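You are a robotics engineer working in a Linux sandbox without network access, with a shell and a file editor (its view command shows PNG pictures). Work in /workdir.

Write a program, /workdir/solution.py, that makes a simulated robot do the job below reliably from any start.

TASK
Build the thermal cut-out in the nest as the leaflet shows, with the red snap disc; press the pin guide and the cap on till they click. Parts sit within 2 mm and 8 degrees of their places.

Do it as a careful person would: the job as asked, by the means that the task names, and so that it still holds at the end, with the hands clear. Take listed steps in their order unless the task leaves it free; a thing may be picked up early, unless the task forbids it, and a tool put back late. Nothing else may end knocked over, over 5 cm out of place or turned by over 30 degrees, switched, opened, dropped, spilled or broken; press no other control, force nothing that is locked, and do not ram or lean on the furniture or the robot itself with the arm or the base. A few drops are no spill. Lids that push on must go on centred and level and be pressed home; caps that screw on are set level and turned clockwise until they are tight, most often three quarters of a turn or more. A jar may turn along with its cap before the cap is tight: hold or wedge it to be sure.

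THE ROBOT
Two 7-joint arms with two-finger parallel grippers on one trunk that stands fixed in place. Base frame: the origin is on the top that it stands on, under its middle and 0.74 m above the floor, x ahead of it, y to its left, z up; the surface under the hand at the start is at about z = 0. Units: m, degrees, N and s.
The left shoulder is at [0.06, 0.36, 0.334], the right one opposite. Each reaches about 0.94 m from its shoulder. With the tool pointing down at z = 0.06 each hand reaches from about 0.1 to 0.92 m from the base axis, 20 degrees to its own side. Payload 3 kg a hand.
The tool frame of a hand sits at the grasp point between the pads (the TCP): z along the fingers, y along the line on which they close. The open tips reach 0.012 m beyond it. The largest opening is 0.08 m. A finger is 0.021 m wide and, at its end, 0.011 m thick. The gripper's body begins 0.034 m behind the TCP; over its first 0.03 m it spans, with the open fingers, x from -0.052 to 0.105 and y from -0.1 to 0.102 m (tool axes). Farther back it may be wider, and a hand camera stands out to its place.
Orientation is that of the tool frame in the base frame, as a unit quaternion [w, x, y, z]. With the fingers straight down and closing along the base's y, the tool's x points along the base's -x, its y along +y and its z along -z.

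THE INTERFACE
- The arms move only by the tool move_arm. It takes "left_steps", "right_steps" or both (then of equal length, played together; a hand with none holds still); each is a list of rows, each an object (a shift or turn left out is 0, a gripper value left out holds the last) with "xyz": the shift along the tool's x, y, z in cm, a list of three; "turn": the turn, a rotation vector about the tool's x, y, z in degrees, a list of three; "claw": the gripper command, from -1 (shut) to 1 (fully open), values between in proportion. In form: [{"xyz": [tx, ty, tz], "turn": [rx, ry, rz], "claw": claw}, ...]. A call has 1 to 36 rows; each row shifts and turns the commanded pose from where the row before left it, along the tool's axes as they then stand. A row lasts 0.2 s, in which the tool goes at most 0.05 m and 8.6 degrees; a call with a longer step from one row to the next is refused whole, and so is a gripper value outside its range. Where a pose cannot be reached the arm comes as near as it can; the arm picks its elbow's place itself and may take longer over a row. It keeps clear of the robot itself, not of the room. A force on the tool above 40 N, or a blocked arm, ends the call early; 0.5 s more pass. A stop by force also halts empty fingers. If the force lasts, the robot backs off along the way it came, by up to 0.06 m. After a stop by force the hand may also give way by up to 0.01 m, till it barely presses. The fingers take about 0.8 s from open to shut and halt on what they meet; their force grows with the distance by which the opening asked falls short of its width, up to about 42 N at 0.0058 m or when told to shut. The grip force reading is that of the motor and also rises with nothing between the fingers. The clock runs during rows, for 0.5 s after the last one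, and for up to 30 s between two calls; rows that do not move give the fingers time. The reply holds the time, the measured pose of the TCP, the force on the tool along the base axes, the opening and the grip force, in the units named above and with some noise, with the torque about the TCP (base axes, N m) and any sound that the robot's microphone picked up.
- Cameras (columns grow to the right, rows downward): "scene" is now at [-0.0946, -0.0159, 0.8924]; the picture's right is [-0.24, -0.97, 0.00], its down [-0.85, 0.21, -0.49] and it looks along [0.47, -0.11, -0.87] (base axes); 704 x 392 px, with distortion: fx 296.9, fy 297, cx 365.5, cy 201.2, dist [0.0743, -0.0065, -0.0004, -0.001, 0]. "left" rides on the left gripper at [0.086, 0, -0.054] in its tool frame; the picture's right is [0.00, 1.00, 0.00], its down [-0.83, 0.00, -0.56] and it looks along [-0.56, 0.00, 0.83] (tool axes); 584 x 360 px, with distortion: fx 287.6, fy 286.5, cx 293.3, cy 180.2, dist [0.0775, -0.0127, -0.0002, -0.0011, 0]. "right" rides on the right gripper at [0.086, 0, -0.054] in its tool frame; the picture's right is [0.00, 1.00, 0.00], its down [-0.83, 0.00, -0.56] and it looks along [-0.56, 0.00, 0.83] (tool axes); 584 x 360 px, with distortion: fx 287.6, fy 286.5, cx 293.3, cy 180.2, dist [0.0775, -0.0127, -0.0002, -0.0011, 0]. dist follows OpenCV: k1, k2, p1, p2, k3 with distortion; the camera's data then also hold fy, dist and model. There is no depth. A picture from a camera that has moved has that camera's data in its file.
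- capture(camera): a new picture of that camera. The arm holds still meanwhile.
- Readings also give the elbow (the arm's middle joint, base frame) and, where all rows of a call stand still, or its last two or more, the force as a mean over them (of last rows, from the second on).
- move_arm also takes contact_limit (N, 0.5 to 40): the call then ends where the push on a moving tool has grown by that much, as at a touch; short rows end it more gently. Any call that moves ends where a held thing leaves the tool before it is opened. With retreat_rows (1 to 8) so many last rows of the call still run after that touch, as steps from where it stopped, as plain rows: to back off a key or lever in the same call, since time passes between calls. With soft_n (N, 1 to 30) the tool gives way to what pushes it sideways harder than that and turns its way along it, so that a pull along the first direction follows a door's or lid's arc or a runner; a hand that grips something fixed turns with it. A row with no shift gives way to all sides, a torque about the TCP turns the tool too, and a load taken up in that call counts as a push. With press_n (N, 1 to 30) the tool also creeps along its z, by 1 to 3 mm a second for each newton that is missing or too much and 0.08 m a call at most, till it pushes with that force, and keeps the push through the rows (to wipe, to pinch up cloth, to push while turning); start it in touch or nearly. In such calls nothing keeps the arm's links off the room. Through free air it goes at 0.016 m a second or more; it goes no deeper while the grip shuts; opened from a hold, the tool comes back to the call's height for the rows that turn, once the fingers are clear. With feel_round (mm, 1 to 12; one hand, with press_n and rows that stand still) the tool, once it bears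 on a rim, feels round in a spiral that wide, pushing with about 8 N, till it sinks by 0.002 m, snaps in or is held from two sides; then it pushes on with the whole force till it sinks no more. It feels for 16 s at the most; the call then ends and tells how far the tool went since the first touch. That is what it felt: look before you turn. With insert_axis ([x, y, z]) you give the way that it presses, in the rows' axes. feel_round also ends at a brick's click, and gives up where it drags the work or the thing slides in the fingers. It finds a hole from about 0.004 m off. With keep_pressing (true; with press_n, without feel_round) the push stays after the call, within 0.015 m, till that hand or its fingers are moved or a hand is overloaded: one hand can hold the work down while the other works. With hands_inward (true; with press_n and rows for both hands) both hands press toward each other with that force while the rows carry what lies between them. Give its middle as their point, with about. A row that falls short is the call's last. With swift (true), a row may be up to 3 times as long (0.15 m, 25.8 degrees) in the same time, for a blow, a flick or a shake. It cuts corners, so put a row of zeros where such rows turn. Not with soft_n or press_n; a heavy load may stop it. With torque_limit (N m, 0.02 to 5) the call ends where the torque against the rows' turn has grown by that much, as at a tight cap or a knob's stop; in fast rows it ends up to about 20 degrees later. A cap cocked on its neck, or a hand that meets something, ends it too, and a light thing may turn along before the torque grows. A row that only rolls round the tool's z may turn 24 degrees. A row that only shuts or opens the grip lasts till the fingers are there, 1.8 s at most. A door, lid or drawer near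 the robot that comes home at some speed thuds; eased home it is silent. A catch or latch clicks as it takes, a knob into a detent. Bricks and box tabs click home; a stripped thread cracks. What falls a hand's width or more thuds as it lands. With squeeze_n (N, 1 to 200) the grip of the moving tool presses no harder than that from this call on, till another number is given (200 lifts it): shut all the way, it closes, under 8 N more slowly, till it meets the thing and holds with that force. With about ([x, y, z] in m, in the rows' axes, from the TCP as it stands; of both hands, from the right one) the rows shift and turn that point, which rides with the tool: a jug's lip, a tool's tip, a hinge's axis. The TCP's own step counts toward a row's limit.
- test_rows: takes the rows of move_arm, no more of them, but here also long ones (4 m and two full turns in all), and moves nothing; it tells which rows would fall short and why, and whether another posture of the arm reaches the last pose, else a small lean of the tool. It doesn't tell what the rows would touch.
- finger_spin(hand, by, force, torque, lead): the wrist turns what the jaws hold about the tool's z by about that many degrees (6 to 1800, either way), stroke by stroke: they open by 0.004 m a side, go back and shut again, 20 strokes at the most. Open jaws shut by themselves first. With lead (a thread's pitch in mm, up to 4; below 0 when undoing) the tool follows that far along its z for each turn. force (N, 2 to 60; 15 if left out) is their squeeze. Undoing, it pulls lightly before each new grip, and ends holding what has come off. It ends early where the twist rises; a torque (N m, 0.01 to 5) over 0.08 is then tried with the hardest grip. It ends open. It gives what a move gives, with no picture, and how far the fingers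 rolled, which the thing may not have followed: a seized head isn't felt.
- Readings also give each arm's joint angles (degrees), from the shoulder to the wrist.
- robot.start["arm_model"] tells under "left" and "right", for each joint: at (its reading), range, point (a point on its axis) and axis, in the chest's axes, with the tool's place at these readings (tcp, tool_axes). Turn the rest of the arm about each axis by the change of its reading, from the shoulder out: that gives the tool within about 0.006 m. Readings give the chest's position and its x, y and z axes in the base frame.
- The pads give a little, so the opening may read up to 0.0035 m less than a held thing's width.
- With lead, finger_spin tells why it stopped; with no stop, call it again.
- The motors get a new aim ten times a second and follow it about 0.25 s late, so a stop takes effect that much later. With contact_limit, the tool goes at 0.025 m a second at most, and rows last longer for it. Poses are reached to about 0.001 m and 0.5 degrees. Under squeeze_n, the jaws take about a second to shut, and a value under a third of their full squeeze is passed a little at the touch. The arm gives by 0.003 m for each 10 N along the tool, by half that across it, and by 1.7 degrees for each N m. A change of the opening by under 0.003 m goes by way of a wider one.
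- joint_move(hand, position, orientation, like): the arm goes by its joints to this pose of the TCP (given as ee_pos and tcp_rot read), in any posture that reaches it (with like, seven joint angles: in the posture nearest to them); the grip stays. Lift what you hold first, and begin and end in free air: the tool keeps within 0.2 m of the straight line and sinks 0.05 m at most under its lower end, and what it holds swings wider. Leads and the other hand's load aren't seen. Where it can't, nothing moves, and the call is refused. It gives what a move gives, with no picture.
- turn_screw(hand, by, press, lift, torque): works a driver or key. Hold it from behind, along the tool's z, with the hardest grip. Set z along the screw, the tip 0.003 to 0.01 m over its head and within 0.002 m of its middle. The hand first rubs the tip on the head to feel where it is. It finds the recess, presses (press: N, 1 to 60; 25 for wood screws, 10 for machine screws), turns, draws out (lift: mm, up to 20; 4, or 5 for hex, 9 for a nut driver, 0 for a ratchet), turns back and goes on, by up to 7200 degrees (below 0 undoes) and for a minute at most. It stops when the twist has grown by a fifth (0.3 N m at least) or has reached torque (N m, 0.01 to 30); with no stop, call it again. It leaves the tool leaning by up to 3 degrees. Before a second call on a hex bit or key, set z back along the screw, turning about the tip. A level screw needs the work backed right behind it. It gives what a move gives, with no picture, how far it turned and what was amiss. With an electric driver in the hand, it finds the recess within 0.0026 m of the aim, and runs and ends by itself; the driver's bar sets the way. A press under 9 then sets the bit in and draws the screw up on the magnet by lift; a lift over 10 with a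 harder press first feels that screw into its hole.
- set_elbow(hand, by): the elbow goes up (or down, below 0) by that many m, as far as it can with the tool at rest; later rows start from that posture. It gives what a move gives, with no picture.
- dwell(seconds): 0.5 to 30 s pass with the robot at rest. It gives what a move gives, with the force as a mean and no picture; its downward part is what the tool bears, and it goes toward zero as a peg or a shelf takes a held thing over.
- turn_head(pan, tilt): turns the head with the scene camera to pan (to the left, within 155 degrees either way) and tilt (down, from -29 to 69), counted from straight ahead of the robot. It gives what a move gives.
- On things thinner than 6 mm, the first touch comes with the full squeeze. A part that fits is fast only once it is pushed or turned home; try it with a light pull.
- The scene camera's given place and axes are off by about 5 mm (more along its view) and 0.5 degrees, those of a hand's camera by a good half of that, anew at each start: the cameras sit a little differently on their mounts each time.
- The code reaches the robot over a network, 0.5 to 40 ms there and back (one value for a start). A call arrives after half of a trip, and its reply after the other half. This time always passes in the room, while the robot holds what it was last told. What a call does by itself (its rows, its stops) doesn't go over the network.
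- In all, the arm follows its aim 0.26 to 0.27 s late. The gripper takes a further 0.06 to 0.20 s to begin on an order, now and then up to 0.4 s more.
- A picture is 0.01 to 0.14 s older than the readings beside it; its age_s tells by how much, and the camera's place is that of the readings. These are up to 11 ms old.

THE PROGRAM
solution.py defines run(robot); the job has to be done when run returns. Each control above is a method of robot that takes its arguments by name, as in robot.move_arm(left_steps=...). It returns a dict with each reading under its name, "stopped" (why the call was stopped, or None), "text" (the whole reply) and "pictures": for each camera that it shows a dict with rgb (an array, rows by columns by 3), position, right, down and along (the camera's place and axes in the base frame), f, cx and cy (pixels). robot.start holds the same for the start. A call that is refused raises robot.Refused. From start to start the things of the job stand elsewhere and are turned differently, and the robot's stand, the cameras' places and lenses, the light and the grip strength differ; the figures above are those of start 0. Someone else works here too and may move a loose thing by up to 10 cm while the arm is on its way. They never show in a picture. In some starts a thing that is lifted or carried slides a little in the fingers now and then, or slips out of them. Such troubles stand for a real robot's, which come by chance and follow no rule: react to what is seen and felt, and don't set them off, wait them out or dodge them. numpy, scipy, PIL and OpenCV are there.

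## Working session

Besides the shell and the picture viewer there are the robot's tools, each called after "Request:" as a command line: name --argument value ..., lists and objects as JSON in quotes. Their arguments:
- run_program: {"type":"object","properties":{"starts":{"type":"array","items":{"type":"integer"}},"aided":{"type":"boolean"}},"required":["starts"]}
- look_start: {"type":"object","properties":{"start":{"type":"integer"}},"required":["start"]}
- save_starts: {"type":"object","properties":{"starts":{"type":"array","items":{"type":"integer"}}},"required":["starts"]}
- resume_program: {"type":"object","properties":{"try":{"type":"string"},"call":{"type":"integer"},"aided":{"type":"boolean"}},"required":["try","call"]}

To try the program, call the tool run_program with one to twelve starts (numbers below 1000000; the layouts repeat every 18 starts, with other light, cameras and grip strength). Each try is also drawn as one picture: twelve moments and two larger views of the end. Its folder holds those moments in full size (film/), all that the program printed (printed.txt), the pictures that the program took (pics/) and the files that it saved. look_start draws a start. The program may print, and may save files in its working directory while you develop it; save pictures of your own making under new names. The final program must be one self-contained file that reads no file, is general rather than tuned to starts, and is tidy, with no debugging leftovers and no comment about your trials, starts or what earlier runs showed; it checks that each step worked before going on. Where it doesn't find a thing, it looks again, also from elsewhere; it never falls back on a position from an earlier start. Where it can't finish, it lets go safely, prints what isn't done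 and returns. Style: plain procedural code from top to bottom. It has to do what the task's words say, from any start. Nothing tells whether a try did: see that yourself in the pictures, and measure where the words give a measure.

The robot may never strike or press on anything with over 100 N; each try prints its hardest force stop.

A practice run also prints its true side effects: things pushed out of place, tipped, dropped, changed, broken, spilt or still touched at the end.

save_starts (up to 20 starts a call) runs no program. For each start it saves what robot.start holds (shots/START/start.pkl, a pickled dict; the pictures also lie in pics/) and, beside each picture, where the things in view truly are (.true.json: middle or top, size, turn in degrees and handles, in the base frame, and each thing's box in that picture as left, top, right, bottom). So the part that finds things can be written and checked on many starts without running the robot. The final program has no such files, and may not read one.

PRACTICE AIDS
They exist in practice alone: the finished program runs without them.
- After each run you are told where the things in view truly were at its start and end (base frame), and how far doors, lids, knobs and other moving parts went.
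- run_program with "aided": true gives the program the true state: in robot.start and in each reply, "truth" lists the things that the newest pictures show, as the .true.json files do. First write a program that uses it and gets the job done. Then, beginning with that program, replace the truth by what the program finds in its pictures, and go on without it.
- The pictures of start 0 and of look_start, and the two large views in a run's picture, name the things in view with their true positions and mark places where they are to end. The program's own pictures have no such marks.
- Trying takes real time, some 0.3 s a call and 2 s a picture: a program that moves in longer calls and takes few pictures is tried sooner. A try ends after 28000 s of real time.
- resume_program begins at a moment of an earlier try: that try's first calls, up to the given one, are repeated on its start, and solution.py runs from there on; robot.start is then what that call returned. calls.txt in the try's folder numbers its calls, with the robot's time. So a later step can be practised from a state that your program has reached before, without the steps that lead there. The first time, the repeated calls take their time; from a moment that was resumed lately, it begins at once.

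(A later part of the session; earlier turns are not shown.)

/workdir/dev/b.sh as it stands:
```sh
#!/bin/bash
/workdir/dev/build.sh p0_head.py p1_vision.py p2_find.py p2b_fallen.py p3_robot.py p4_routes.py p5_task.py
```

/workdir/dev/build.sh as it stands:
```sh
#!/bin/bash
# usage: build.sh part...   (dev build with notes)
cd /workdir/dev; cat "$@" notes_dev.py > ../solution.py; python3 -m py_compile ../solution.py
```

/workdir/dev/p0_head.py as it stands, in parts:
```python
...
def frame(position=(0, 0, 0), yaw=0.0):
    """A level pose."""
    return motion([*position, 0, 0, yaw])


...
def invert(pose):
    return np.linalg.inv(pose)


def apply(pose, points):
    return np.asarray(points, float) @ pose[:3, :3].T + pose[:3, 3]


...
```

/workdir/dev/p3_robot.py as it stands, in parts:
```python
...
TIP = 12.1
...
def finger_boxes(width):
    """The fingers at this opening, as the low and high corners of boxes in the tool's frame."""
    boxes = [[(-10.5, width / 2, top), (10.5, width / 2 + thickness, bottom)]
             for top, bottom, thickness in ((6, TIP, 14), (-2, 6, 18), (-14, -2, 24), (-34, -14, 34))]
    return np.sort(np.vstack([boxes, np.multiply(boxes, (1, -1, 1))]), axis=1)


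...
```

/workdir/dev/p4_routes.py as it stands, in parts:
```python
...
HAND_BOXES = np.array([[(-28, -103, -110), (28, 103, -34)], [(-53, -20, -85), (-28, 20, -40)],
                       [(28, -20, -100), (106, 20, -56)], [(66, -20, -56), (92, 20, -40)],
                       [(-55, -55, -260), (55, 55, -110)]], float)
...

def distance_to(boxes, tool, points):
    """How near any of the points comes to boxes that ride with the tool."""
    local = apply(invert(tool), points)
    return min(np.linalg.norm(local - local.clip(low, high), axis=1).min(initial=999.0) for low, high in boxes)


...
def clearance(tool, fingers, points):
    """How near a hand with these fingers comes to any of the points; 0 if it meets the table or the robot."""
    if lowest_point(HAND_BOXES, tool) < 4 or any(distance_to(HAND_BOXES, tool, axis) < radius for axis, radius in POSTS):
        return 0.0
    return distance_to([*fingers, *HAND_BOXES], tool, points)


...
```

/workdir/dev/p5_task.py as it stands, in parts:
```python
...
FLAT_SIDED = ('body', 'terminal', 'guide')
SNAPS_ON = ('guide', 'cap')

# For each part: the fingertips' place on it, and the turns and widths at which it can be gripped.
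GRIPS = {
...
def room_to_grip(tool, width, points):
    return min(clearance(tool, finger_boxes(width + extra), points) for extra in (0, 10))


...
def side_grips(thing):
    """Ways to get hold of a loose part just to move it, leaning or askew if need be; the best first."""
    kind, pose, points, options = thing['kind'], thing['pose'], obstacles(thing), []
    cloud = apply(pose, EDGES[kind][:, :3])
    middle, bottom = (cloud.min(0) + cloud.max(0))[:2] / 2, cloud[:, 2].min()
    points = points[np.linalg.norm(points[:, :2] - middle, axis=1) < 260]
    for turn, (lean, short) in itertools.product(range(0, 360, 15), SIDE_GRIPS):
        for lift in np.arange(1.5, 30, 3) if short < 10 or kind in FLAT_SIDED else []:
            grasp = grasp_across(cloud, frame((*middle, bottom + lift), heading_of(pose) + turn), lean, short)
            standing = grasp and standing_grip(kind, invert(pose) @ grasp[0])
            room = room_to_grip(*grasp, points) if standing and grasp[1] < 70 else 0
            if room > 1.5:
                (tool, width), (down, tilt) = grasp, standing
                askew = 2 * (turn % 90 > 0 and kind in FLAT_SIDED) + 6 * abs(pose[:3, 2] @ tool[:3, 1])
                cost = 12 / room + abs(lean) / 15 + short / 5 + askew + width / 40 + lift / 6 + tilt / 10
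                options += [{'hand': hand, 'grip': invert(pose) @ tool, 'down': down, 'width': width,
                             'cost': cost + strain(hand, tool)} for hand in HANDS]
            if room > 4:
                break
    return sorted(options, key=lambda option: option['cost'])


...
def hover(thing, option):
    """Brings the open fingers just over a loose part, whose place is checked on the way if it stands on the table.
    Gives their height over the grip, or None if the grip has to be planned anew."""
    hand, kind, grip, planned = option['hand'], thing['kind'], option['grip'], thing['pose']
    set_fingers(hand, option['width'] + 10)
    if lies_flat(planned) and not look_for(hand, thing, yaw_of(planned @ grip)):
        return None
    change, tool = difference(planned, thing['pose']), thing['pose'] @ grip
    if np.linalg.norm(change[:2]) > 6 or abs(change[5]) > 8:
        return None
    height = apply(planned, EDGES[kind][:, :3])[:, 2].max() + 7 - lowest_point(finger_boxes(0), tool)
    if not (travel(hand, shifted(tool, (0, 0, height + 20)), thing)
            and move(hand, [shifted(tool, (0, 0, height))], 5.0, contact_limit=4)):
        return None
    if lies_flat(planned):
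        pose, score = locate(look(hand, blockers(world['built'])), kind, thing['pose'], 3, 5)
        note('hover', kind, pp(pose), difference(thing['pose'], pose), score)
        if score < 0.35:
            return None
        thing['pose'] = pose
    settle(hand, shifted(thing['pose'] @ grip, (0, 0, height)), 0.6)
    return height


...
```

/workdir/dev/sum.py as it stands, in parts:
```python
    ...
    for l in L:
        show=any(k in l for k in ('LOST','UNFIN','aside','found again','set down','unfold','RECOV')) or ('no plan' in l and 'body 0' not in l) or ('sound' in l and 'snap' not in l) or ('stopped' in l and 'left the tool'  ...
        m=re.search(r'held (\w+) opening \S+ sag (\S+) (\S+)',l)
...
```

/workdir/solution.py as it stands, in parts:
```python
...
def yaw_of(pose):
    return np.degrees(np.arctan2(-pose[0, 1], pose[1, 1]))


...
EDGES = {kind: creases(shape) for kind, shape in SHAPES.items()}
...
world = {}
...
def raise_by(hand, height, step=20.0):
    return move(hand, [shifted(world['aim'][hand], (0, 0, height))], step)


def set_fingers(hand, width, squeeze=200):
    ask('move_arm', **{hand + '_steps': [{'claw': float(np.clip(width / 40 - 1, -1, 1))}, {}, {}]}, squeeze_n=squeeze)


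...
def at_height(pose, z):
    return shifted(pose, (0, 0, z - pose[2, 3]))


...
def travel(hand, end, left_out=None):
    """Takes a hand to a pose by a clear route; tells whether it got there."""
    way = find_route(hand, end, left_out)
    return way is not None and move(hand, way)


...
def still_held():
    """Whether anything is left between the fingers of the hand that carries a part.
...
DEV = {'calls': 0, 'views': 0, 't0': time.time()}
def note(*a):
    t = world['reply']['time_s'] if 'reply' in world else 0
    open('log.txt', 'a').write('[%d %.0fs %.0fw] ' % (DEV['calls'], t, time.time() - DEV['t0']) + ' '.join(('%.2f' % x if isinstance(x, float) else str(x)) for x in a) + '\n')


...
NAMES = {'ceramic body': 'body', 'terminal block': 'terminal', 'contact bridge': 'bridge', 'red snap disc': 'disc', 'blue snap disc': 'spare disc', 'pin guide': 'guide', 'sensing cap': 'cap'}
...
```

```bash
cd /workdir && grep -c "plan aside" runs/018*/log.txt | tr '\n' ' '; python3 - <<'E'
def sub(path, old, new, count=1):
    s=open(path).read(); assert old in s, (path, old); open(path,'w').write(s.replace(old,new,count))
sub('dev/p3_robot.py','''    """The fingers at this opening, as the low and high corners of boxes in the tool's frame."""
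    boxes = [[(-10.5, width / 2, top), (10.5, width / 2 + thickness, bottom)]
             for top, bottom, thickness in ((6, TIP, 14), (-2, 6, 18), (-14, -2, 24), (-34, -14, 34))]
''','''    """The tapering fingers at this opening, as the low and high corners of boxes in the tool's frame."""
    boxes = [[(-10.5, width / 2, TIP - back), (10.5, width / 2 + 12.5 + 0.46 * back, TIP - front)]
             for front, back in itertools.pairwise((0, 4, 9, 14, 20, 30, 46))]
''')
s=open('dev/p5_task.py').read()
s=s.replace("option['width'] + 10","option['width'] + SPARE_OPENING").replace("for extra in (0, 10))","for extra in (0, SPARE_OPENING))")
s=s.replace("SNAPS_ON = ('guide', 'cap')\n","SNAPS_ON = ('guide', 'cap')\nSPARE_OPENING = 8\n")
open('dev/p5_task.py','w').write(s)
sub('dev/p4_routes.py','''    local = apply(invert(tool), points)
    return min(np.linalg.norm(local - local.clip(low, high), axis=1).min(initial=999.0) for low, high in boxes)''',
'''    local, boxes = apply(invert(tool), points), np.array(boxes)
    local = local[((local > boxes.min((0, 1)) - reach) & (local < boxes.max((0, 1)) + reach)).all(1)]
    return np.linalg.norm(local - local.clip(boxes[:, :1], boxes[:, 1:]), axis=2).min(initial=reach)''')
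sub('dev/p4_routes.py','''def distance_to(boxes, tool, points):
    """How near any of the points comes to boxes that ride with the tool."""''','''def distance_to(boxes, tool, points, reach):
    """How near any of the points comes to boxes that ride with the tool, or the reach if none comes nearer."""''')
sub('dev/p4_routes.py',"distance_to(HAND_BOXES, tool, axis) < radius","distance_to(HAND_BOXES, tool, axis, radius) < radius")
sub('dev/p4_routes.py',"return distance_to([*fingers, *HAND_BOXES], tool, points)","return min(distance_to(boxes, tool, points, 30.0) for boxes in (fingers, HAND_BOXES))")
sub('dev/p5_task.py',"    points = points[np.linalg.norm(points[:, :2] - middle, axis=1) < 260]\n","")
E
python3 --version; (python3 dev/t15.py 0 4 6 7 8 > o1.txt & python3 dev/t15.py 9 12 13 14 16 > o2.txt ; wait); cat o1.txt o2.txt | cut -c1-330
```

```text
runs/018_start1/log.txt:1 runs/018_start12/log.txt:1 runs/018_start14/log.txt:0 runs/018_start16/log.txt:1 runs/018_start4/log.txt:2 runs/018_start6/log.txt:1 runs/018_start8/log.txt:2 runs/018_start9/log.txt:3 Python 3.13.15
0 body l 0.7 | [terminal direct [] side [('r', 2.8, 148.0, 0.0), ('l', 3.0, -32.0, 0.0), ('r', 3.1, -32.0, 0.0)] places 20] | term l 0.6 | brid l 2.2 | guid r 3.5 | disc l 1.2 | cap l 1.0 2s
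4 body r 1.3 | [terminal direct [] side [('l', 4.8, -9.0, 12.0), ('r', 4.9, 6.0, 12.0), ('l', 4.9, 6.0, 12.0)] places 19] | term l 1.6 | brid l 0.7 | guid l 1.5 | disc l 0.4 | cap l 0.9 2s
6 body r 0.7 | [terminal direct [] side [('l', 2.7, -150.0, 0.0), ('r', 2.8, 30.0, 0.0), ('r', 3.0, -150.0, 0.0)] places 14] | term l 1.0 | brid l 2.0 | guid l 1.7 | disc r 1.6 | cap l 0.5 2s
7 body r 0.9 | term l 0.8 | [terminal direct [] side [('r', 2.6, -28.0, 0.0), ('r', 2.9, -28.0, 12.0), ('r', 3.2, 152.0, 20.0)] places 20] | brid l 1.0 | guid r 2.4 | disc r 1.1 | cap r 0.4 2s
8 body r 0.8 | [terminal direct [] side [('l', 5.9, -82.0, 30.0), ('l', 8.5, -97.0, 30.0), ('l', 9.1, -97.0, 30.0)] places 19] | [terminal direct [('l', 5.7), ('l', 6.8)] side [('l', 3.3, 8.0, 0.0), ('l', 3.3, -172.0, 0.0), ('l', 3.5, -82.0, 0.0)] places 18] | brid l 1.3 | guid l 2.5 | disc r 1.4 | cap r 0.9 2s
9 body r 1.1 | term l 0.5 | [terminal direct [] side [('r', 5.5, 176.0, 0.0), ('l', 5.6, 176.0, 0.0), ('l', 5.6, -49.0, 0.0)] places 20] | brid l 1.3 | [guide direct [] side [('l', 4.5, -33.0, 30.0), ('l', 4.6, -33.0, 22.0), ('r', 4.7, 147.0, 35.0)] places 20] | disc l 1.1 | cap l 0.5 4s
12 body r 0.9 | [terminal direct [] side [('l', 3.0, -169.0, 12.0), ('l', 3.1, -169.0, 0.0), ('r', 3.1, 11.0, 0.0)] places 20] | term r 2.0 | brid l 1.2 | guid r 0.5 | disc r 0.5 | [cap direct [] side [('r', 3.6, 62.0, 22.0), ('r', 3.7, 77.0, 22.0), ('r', 3.8, 62.0, 30.0)] places 4] 6s
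13 body r 0.5 | [terminal direct [] side [('r', 3.4, 144.0, 0.0), ('l', 3.4, -36.0, 0.0), ('l', 3.8, 144.0, 0.0)] places 20] | term l 3.0 | brid r 0.7 | guid l 2.8 | disc l 0.5 | cap l 0.8 3s
14 body r 1.8 | [terminal direct [] side [('l', 1.8, -149.0, 0.0), ('r', 2.0, 31.0, 0.0), ('r', 2.2, -149.0, 0.0)] places 20] | term l 1.2 | brid r 1.1 | guid r 1.1 | disc r 1.4 | cap l 0.6 2s
16 [body direct [] side [('r', 4.4, 42.0, 22.0), ('l', 4.4, -138.0, 20.0), ('r', 4.5, 42.0, 30.0)] places 19] | term r 1.2 | term r 1.4 | [bridge direct [] side [('r', 3.7, 157.0, 12.0), ('r', 3.7, 142.0, 12.0), ('r', 3.8, 127.0, 12.0)] places 20] | guid r 2.6 | disc r 1.9 | cap r 0.5 5s
```

```bash
cd /workdir && cat > dev/drop_dev.py <<'E'


_put_in, _done = put_in, set()
DROP_KINDS = ('body', 'terminal', 'bridge', 'guide', 'disc', 'cap')


def put_in():
    h = world['holding']; kind, hand = h['kind'], h['hand']
    key = len(world['built'])
    if key in _done or kind not in DROP_KINDS:
        return _put_in()
    _done.add(key)
    rng = np.random.default_rng(int(abs(h['origin'][0, 3]) * 100))
    nest = world['built'][0]['pose']
    toward = apply(invert(nest), h['origin'][:3, 3])[:2]
    edge = toward / max(abs(toward[0]) / 55, abs(toward[1]) / 40)
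    spot = apply(nest, (*(edge + edge / np.linalg.norm(edge) * rng.uniform(-16, 8)), 0))
    top = max(apply(t['pose'], EDGES[t['kind']][:, :3])[:, 2].max() for t in world['built'])
    tool = frame(spot, yaw_of(h['origin'])) @ h['grip']
    if travel(hand, at_height(tool, max(top, 24) + 34)) and still_held():
        set_fingers(hand, h['width'] + 14); raise_by(hand, 20); set_fingers(hand, 0)
        note('DROPPED', kind, spot)
        still_held()
    return False


_find_fallen = find_fallen


def find_fallen(views, kind, spot, things):
    pose, score = _find_fallen(views, kind, spot, things)
    pickle.dump((kind, spot, things, DEV['calls'], pose, score), open('f%03d.pkl' % DEV['calls'], 'wb'))
    ts = [t for t in DEV.get('truth', []) if NAMES.get(t['name']) == kind]
    note('   RECOVER truth', [(t['centre'], t['yaw'], t['tilt']) for t in ts])
    return pose, score
E
cat > dev/bd.sh <<'E'
#!/bin/bash
cd /workdir/dev; ./b.sh; cat drop_dev.py >> ../solution.py; python3 -m py_compile ../solution.py
E
chmod +x dev/bd.sh; dev/bd.sh
```

```text
(no output)
```

Request:
run_program --starts '[15,17]' --aided true

```text
start 15: the program ran to its end; ended at 1072 s after 897 calls; force stops 0; side effects: none; picture: runs/024_start15/film.png
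truly, at the start (base frame, m): ceramic body middle [0.282, 0.283, 0.012], turned -37.0 degrees; terminal block middle [0.279, -0.012, 0.007], turned 152.0 degrees; terminal block middle [0.217, -0.05, 0.007], turned -36.0 degrees; red snap disc middle [0.195, 0.099, 0.004], turned -111.0 degrees; pin guide middle [0.479, 0.082, 0.006], turned -179.0 degrees; sensing cap middle [0.415, -0.172, 0.006], turned -42.0 degrees; thumb nut middle [0.44, 0.51, 0.008], turned 90.0 degrees; thumb nut middle [0.38, 0.51, 0.008], turned 90.0 degrees; brass spacer middle [0.44, 0.58, 0.006], turned -90.0 degrees; leaflet middle [0.626, 0.049, 0.133], turned -92.0 degrees; cartridge heater middle [0.308, 0.508, 0.03], turned -90.0 degrees; dial thermometer middle [0.308, 0.57, 0.041], turned -90.0 degrees; brass spacer middle [0.38, 0.58, 0.006], turned -90.0 degrees; ceramic stand-off middle [0.44, 0.645, 0.01], turned -90.0 degrees; ceramic stand-off middle [0.38, 0.645, 0.01], turned -90.0 degrees; cartridge heater middle [0.308, 0.632, 0.03], turned -90.0 degrees
truly, at the end (base frame, m): ceramic body middle [0.3, 0.111, 0.028], turned -90.0 degrees; terminal block middle [0.299, 0.133, 0.029], turned 90.0 degrees; contact bridge middle [0.3, 0.111, 0.035], turned -89.0 degrees; pin guide middle [0.3, 0.111, 0.04], turned 89.0 degrees; sensing cap middle [0.3, 0.111, 0.048], turned -3.0 degrees; dial thermometer middle [0.308, 0.57, 0.041], turned -90.0 degrees; cartridge heater middle [0.308, 0.508, 0.03], turned -90.0 degrees; thumb nut middle [0.38, 0.51, 0.008], turned 90.0 degrees; sample switch middle [0.252, 0.504, 0.022], turned -90.0 degrees; thumb nut middle [0.44, 0.51, 0.008], turned 90.0 degrees; sample switch middle [0.252, 0.548, 0.022], turned -90.0 degrees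; brass spacer middle [0.38, 0.58, 0.006], turned -90.0 degrees; cartridge heater middle [0.308, 0.632, 0.03], turned -90.0 degrees; sample switch middle [0.252, 0.592, 0.022], turned -90.0 degrees; brass spacer middle [0.44, 0.58, 0.006], turned -90.0 degrees; sample switch middle [0.252, 0.636, 0.022], turned -90.0 degrees
The cut-out is built.

start 17: the program ran to its end; ended at 1120 s after 895 calls; force stops 0; side effects: none; picture: runs/024_start17/film.png
truly, at the start (base frame, m): ceramic body middle [0.422, 0.126, 0.012], turned -84.0 degrees; terminal block middle [0.162, -0.121, 0.007], turned 52.0 degrees; terminal block middle [0.217, 0.121, 0.007], turned -15.0 degrees; contact bridge middle [0.192, 0.179, 0.007], turned 5.0 degrees; red snap disc middle [0.19, -0.012, 0.004], turned -174.0 degrees; pin guide middle [0.286, -0.067, 0.006], turned -36.0 degrees; sensing cap middle [0.439, -0.141, 0.006], turned -135.0 degrees; leaflet middle [0.59, 0.143, 0.133], turned -98.0 degrees; thumb nut middle [0.44, 0.46, 0.008], turned 90.0 degrees; thumb nut middle [0.38, 0.46, 0.008], turned 90.0 degrees; cartridge heater middle [0.308, 0.458, 0.03], turned -90.0 degrees; dial thermometer middle [0.308, 0.52, 0.041], turned -90.0 degrees; brass spacer middle [0.44, 0.53, 0.006], turned -90.0 degrees; blue snap disc middle [0.42, 0.02, 0.004], turned 90.0 degrees; brass spacer middle [0.38, 0.53, 0.006], turned -90.0 degrees; ceramic stand-off middle [0.44, 0.595, 0.01], turned -90.0 degrees
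truly, at the end (base frame, m): ceramic body middle [0.3, 0.06, 0.028], turned -90.0 degrees; red snap disc middle [0.3, 0.061, 0.046], turned 16.0 degrees; pin guide middle [0.3, 0.06, 0.04], turned 91.0 degrees; sensing cap middle [0.3, 0.06, 0.048], turned 6.0 degrees; dial thermometer middle [0.308, 0.52, 0.041], turned -90.0 degrees; cartridge heater middle [0.308, 0.458, 0.03], turned -90.0 degrees; thumb nut middle [0.38, 0.46, 0.008], turned 90.0 degrees; thumb nut middle [0.44, 0.46, 0.008], turned 90.0 degrees; cartridge heater middle [0.308, 0.582, 0.03], turned -90.0 degrees; brass spacer middle [0.38, 0.53, 0.006], turned -90.0 degrees; sample switch middle [0.252, 0.542, 0.022], turned -90.0 degrees; brass spacer middle [0.44, 0.53, 0.006], turned -90.0 degrees; sample switch middle [0.252, 0.586, 0.022], turned -90.0 degrees; ceramic stand-off middle [0.38, 0.595, 0.01], turned -90.0 degrees; ceramic stand-off middle [0.44, 0.595, 0.01], turned -90.0 degrees
The cut-out is built.
```

```bash
cd /workdir; sed -i "s/'unfold','RECOV'/'unfold','RECOV','DROPP','not gripped'/" dev/sum.py; python3 dev/sum.py 024 150
```

```text
== 024_start15 [897 1072s 966w] end | lowers 20 placed 7 plans 19 failed tests 20
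   [102] LOST body [281.68 282.76 0. -36.87 0. ] [294.1 161. 56.3 143.28 0.16]
   [119] RECOVER truth [([0.285, 0.239, 0.012], -38.0, 0)]
   [119] RECOVER body [284.79 252.32] 4 [284.08 239.38 0.69 143.19 1.17] [0.01 0.02 1. ] 0.67
   [170] DROPPED terminal [292.67 68.04 0. ]
   [170] LOST terminal [278.78 -11.89 0. 151.79 0. ] [282. 72.6 88.9 151.76 0.26]
   [187] RECOVER truth [([0.259, 0.042, 0.007], -17.0, 0), ([0.217, -0.05, 0.007], -36.0, 0)]
   [187] RECOVER terminal [280.39 30.35] 4 [259.18 41.8 0.41 -16.93 1.91] [-0.03 -0.01 1. ] 0.60
   [223] plan aside terminal right [255.48 30.34 13.6 72.51 0. ] to [240. -9.95 0. 32.51 0. ] cost 5.30
   [242] set down terminal [-0.29 -0.24 -0.6 -0.1 0.06 -0.26]
   [270] DROPPED terminal [278.1 66.46 0. ]
   [270] LOST terminal [239.58 -10.28 0. 32.36 0. ] [ 289.4 73.2 92.5 -147.59 0.11]
   [287] RECOVER truth [([0.283, 0.034, 0.008], -7.0, 91), ([0.3, 0.089, 0.029], -91.0, 0)]
   [287] RECOVER terminal [264.49 31.46] 4 [283.48 40.63 8.68 84.26 89.51] [0.25 0.97 0.01] 0.51
   [296] plan aside terminal right [282.43 24.73 16.96 86.27 30. ] to [380. -69.95 0. 46.27 0. ] cost 6.56
   [310] LOST terminal [283.48 40.63 8.68 84.26 89.51] [296.5 14.2 172.4 91.09 18.9 ]
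   [327] RECOVER truth [([0.204, 0.073, 0.007], 101.0, 0), ([0.3, 0.089, 0.029], -91.0, 0)]
   [327] RECOVER terminal [289.99 27.42] 4 [202.35 76.41 11.31 114.52 44.42] [ 0.46 0.53 -0.71] 0.27
   [329] no plan terminal 0
   [374] held terminal opening 11.20 sag 1.50 0.57
   [381] held terminal opening 11.20 sag 1.50 0.58
   [393] held terminal opening 11.20 sag 1.50 0.58
   [402] held terminal opening 11.20 sag 1.50 0.56
   [408] held terminal opening 11.20 sag 1.50 0.55
   [414] held terminal opening 11.20 sag 1.50 0.56
   [419] held terminal opening 11.20 sag 1.50 0.56
   [427] held terminal opening 11.20 sag 1.50 0.56
   [432] held terminal opening 11.20 sag 2.00 0.55
   [435] set down terminal [ 0.09 0.9 -1.7 0.07 0.09 0.28]
   [501] DROPPED bridge [336.16 81.48 0. ]
   [501] LOST bridge [470.51 -24.58 0. -4.69 0. ] [336.7 81.1 89.5 -4.81 0.11]
   [518] RECOVER truth []
   [518] RECOVER bridge [437.06 1.84] 4 [479.74 57.98 7.31 -15.01 70.2 ] [ 0.1 -0.94 0.34] 0.16
   [535] RECOVER truth [([0.338, 0.082, 0.028], -6.0, 0)]
   [535] RECOVER bridge [370.15 54.68] 4 [337.5 81.46 21.1 -5.67 1.18] [-0.01 0.02 1. ] 0.40
   [537] plan aside bridge right [337.41 81.3 40.52 144.33 0. ] to [360. -9.95 0. -55.67 0. ] cost 3.63
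   [549] set down bridge [ 0.26 -0.18 -1.88 -0.01 -0.06 -0.28]
   [602] unfold left [299.8 111.3 78.3 -93.73 0.47] [ 17.02 -17.65]
   [629] DROPPED guide [325.42 106.01 0. ]
   [629] LOST guide [479.1 81.63 0. 0.83 0. ] [324.5 105.2 96. 0.8 0.11]
   [646] RECOVER truth [([0.362, 0.111, 0.017], 175.0, 29)]
   [646] RECOVER guide [440.45 87.53] 4 [358.81 111.06 12.07 174.1 31.49] [ 0.52 -0.01 0.85] 0.68
   [650] plan aside guide right [363.39 110.57 15.41 174.1 12. ] to [360. -89.95 0. 74.1 0. ] cost 3.90
   [664] set down guide [ 0.06 0.22 0.8 0.02 -0.12 -0.27]
   [743] DROPPED disc [272.67 110.71 0. ]
   [743] LOST disc [186.82 112.77 0. -0. 0. ] [273.1 109.4 101.5 134.97 0.23]
   [760] RECOVER truth [([0.197, 0.105, 0.004], -14.0, 0)]
   [760] RECOVER disc [229.96 111.09] 4 [ 196.99 105.32 0.64 -162.63 2.44] [ 0. -0.04 1. ] 0.73
   [820] DROPPED cap [323.39 52.11 0. ]
   [820] LOST cap [ 414.33 -172.85 0. -0. 0. ] [323.5 50.8 104.5 59.9 0.36]
   [837] RECOVER truth [([0.34, -0.037, 0.006], -42.0, 0)]
   [837] RECOVER cap [ 399.2 -135.58] 4 [ 494.18 -111.07 14.62 109.95 45.93] [0.39 0.6 0.7 ] 0.10
   [854] RECOVER truth [([0.34, -0.037, 0.006], -42.0, 0)]
   [854] RECOVER cap [368.92 -61.03] 4 [340.66 -37.56 0.44 -9.26 1.22] [0.02 0.01 1. ] 0.64
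   [895] unfold right [ 363.5 -418.1 353.4 0.34 0.11] [ 59.9 -11.47]
== 024_start17 [895 1120s 983w] end | lowers 9 placed 7 plans 28 failed tests 2
   [109] DROPPED body [345.55 84.69 0. ]
   [109] LOST body [422.29 126.42 0. -84.37 0. ] [345.9 85.3 77.5 5.62 0.11]
   [126] RECOVER truth [([0.358, 0.094, 0.021], -90.0, 39)]
   [126] RECOVER body [384.09 105.86] 4 [350.52 94.4 12.62 90.22 39.14] [0. 0.63 0.78] 0.60
   [130] plan aside body right [ 356.23 94.41 13.6 -179.86 0. ] to [380. -60.03 0. 40.14 0. ] cost 4.57
   [141] set down body [ 0.58 -0.03 1.3 0.12 -0.26 0.07]
   [196] hover terminal [220.72 124.63 0. -20.81 0. ] [ 2.65 4.75 0. 0. 0. -5.52] 0.06
   [203] found again terminal [142.07 63.19 0. -37.96 0. ] 0.56
   [210] plan aside terminal right [142.07 63.19 13.6 52.04 0. ] to [ 340. -140.03 0. 12.04 0. ] cost 1.72
   [229] set down terminal [-1. -0.21 0. -0.29 -0.36 -0.05]
   [255] DROPPED terminal [310.36 8.26 0. ]
   [255] LOST terminal [ 339.76 -140. 0. 12.03 0. ] [ 322.3 10.7 91.3 -167.71 0.11]
   [272] RECOVER truth [([0.162, -0.121, 0.007], 52.0, 0), ([0.311, 0.008, 0.028], 12.0, 0)]
   [272] RECOVER terminal [ 335.4 -102.32] 4 [299.02 -81.35 17.61 64.9 64.34] [ 0.19 -0.88 -0.43] 0.08
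   [289] RECOVER truth [([0.162, -0.121, 0.007], 52.0, 0), ([0.311, 0.008, 0.028], 12.0, 0)]
   [289] RECOVER terminal [326.67 -26.97] 4 [310.69 8.67 21.18 13.08 1.14] [-0.01 -0.02 1. ] 0.54
   [293] plan aside terminal right [317.57 10.37 40.58 103.08 0. ] to [ 340. -140.03 0. 13.08 0. ] cost 3.17
   [298] not gripped terminal [ 0.48 0.49 -0.42 0.2 0.43 -0.16]
   [316] RECOVER truth [([0.162, -0.121, 0.007], 52.0, 0), ([0.311, 0.008, 0.028], 12.0, 0)]
   [316] RECOVER terminal [310.69 8.67] 4 [310.77 8.03 21.6 11.33 3.87] [-0.03 -0.06 1. ] 0.58
   [320] plan aside terminal left [310.9 8.43 37.55 -78.77 0. ] to [380. 159.97 0. 11.23 0. ] cost 4.35
   [331] set down terminal [ 0. 1.06 -2.03 -0.07 -0.11 0.06]
   [388] DROPPED terminal [266.55 15.9 0. ]
   [388] LOST terminal [ 161.98 -121.49 0. 51.68 0. ] [ 273.6 26. 91.5 -128.3 0.26]
   [405] RECOVER truth [([0.266, 0.016, 0.028], 52.0, 0), ([0.3, 0.038, 0.029], -90.0, 0)]
   [405] RECOVER terminal [189.89 -84.62] 4 [188.93 -14.66 19.76 147.45 25.15] [ 0.25 0.34 -0.91] 0.08
   [422] RECOVER truth [([0.266, 0.016, 0.028], 52.0, 0), ([0.3, 0.038, 0.029], -90.0, 0)]
   [422] RECOVER terminal [245.7 -10.87] 4 [265.77 16.92 21.17 52.7 2.77] [ 0.03 -0.03 1. ] 0.49
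   [424] plan aside terminal left [ 265.51 16.99 37.2 -127.3 0. ] to [ 340. -140.03 0. 102.7 0. ] cost 4.34
   [437] set down terminal [-0.49 -1.02 -0.42 -0.29 -0.18 0.25]
   [492] DROPPED bridge [258.51 105.78 0. ]
   [492] LOST bridge [191.89 179.17 0. 5.03 0. ] [ 259. 106.5 89.4 -174.84 0.16]
   [509] RECOVER truth [([0.23, 0.083, 0.005], -160.0, 96)]
   [509] RECOVER bridge [225.45 142.83] 4 [232.4 76.41 6.7 -31.03 84.97] [ 0.11 0.99 -0.09] 0.48
   [511] plan aside bridge right [224.14 84.22 17.1 140.16 45. ] to [220. 159.97 0. 150.16 0. ] cost 13.30
   [523] set down bridge [ 1.55 1.36 0.66 -0.11 0.22 -0.13]
   [591] DROPPED guide [293.7 -0.73 0. ]
   [591] LOST guide [286.7 -67.05 0. -35.41 0. ] [293.7 -0.7 95. -35.53 0.11]
   [608] RECOVER truth [([0.282, -0.02, 0.01], -7.0, 7)]
   [608] RECOVER guide [290.2 -33.88] 4 [281.61 -19.61 3.11 173.41 6.32] [-0.09 -0.06 0.99] 0.63
   [610] plan aside guide left [281.08 -19.8 22.48 -96.59 0. ] to [ 240. -140.03 0. 173.41 0. ] cost 5.38
   [622] set down guide [ 0.52 -0.01 0.08 -0.14 0.12 0.07]
   [684] DROPPED disc [269.07 39.33 0. ]
   [684] LOST disc [190.31 -13.05 0. -0. 0. ] [ 268.8 39.7 100.2 -104.95 0. ]
   [701] RECOVER truth [([0.24, 0.04, 0.004], -4.0, 180)]
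   [701] RECOVER disc [229.56 13.33] 4 [239.66 40.59 0.2 -79.52 0.78] [-0.01 0.01 1. ] 0.38
   [719] hover disc [235.52 43.49 0. -79.52 0. ] [-2.92 -1.37 0. 0. 0. -0. ] 0.15
   [737] hover disc [233.95 40.11 0. -79.52 0. ] [-0.13 -5.04 0. 0. 0. -0. ] 0.18
   [739] plan aside disc left [238.93 40.9 13.6 -4.52 0. ] to [320. -80.03 0. -79.52 0. ] cost 3.36
   [749] hover disc [239.84 40.48 0. -79.52 0. ] [ 0.29 0.08 0. 0. 0. -0. ] 0.44
   [757] set down disc [-1.78 0.37 -0.2 -0.01 -0.23 -0.28]
   [773] hover disc [321.3 -80.28 0. -79.52 0. ] [ 0.49 -0.52 0. 0. 0. -0. ] 0.40
   [782] held disc opening 28.40 sag 0.00 0.29
   [792] placed disc [299.69 59.78 42. -59. 0. ] [-0.55 -0.25 0. 0. 0. 0. ] 0.43
   [812] DROPPED cap [331.48 14.15 0. ]
   [812] LOST cap [ 438.23 -141.74 0. -0. 0. ] [331.2 15.1 103.1 75.14 0.16]
   [829] RECOVER truth [([0.443, -0.057, 0.006], -27.0, 0)]
   [829] RECOVER cap [ 411.48 -102.53] 4 [ 442.94 -56.78 0.19 -154.06 0.53] [-0. -0.01 1. ] 0.58
   [833] plan aside cap right [438.42 -56.46 16.46 -4.06 22. ] to [ 380. -140.03 0. -154.06 0. ] cost 4.38
   [850] set down cap [ 0.18 0.38 -0.65 0.14 -0.04 0. ]
   [893] unfold right [ 360.6 -421.6 353.7 -0.23 0.47] [ 61.87 -12.68]
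```

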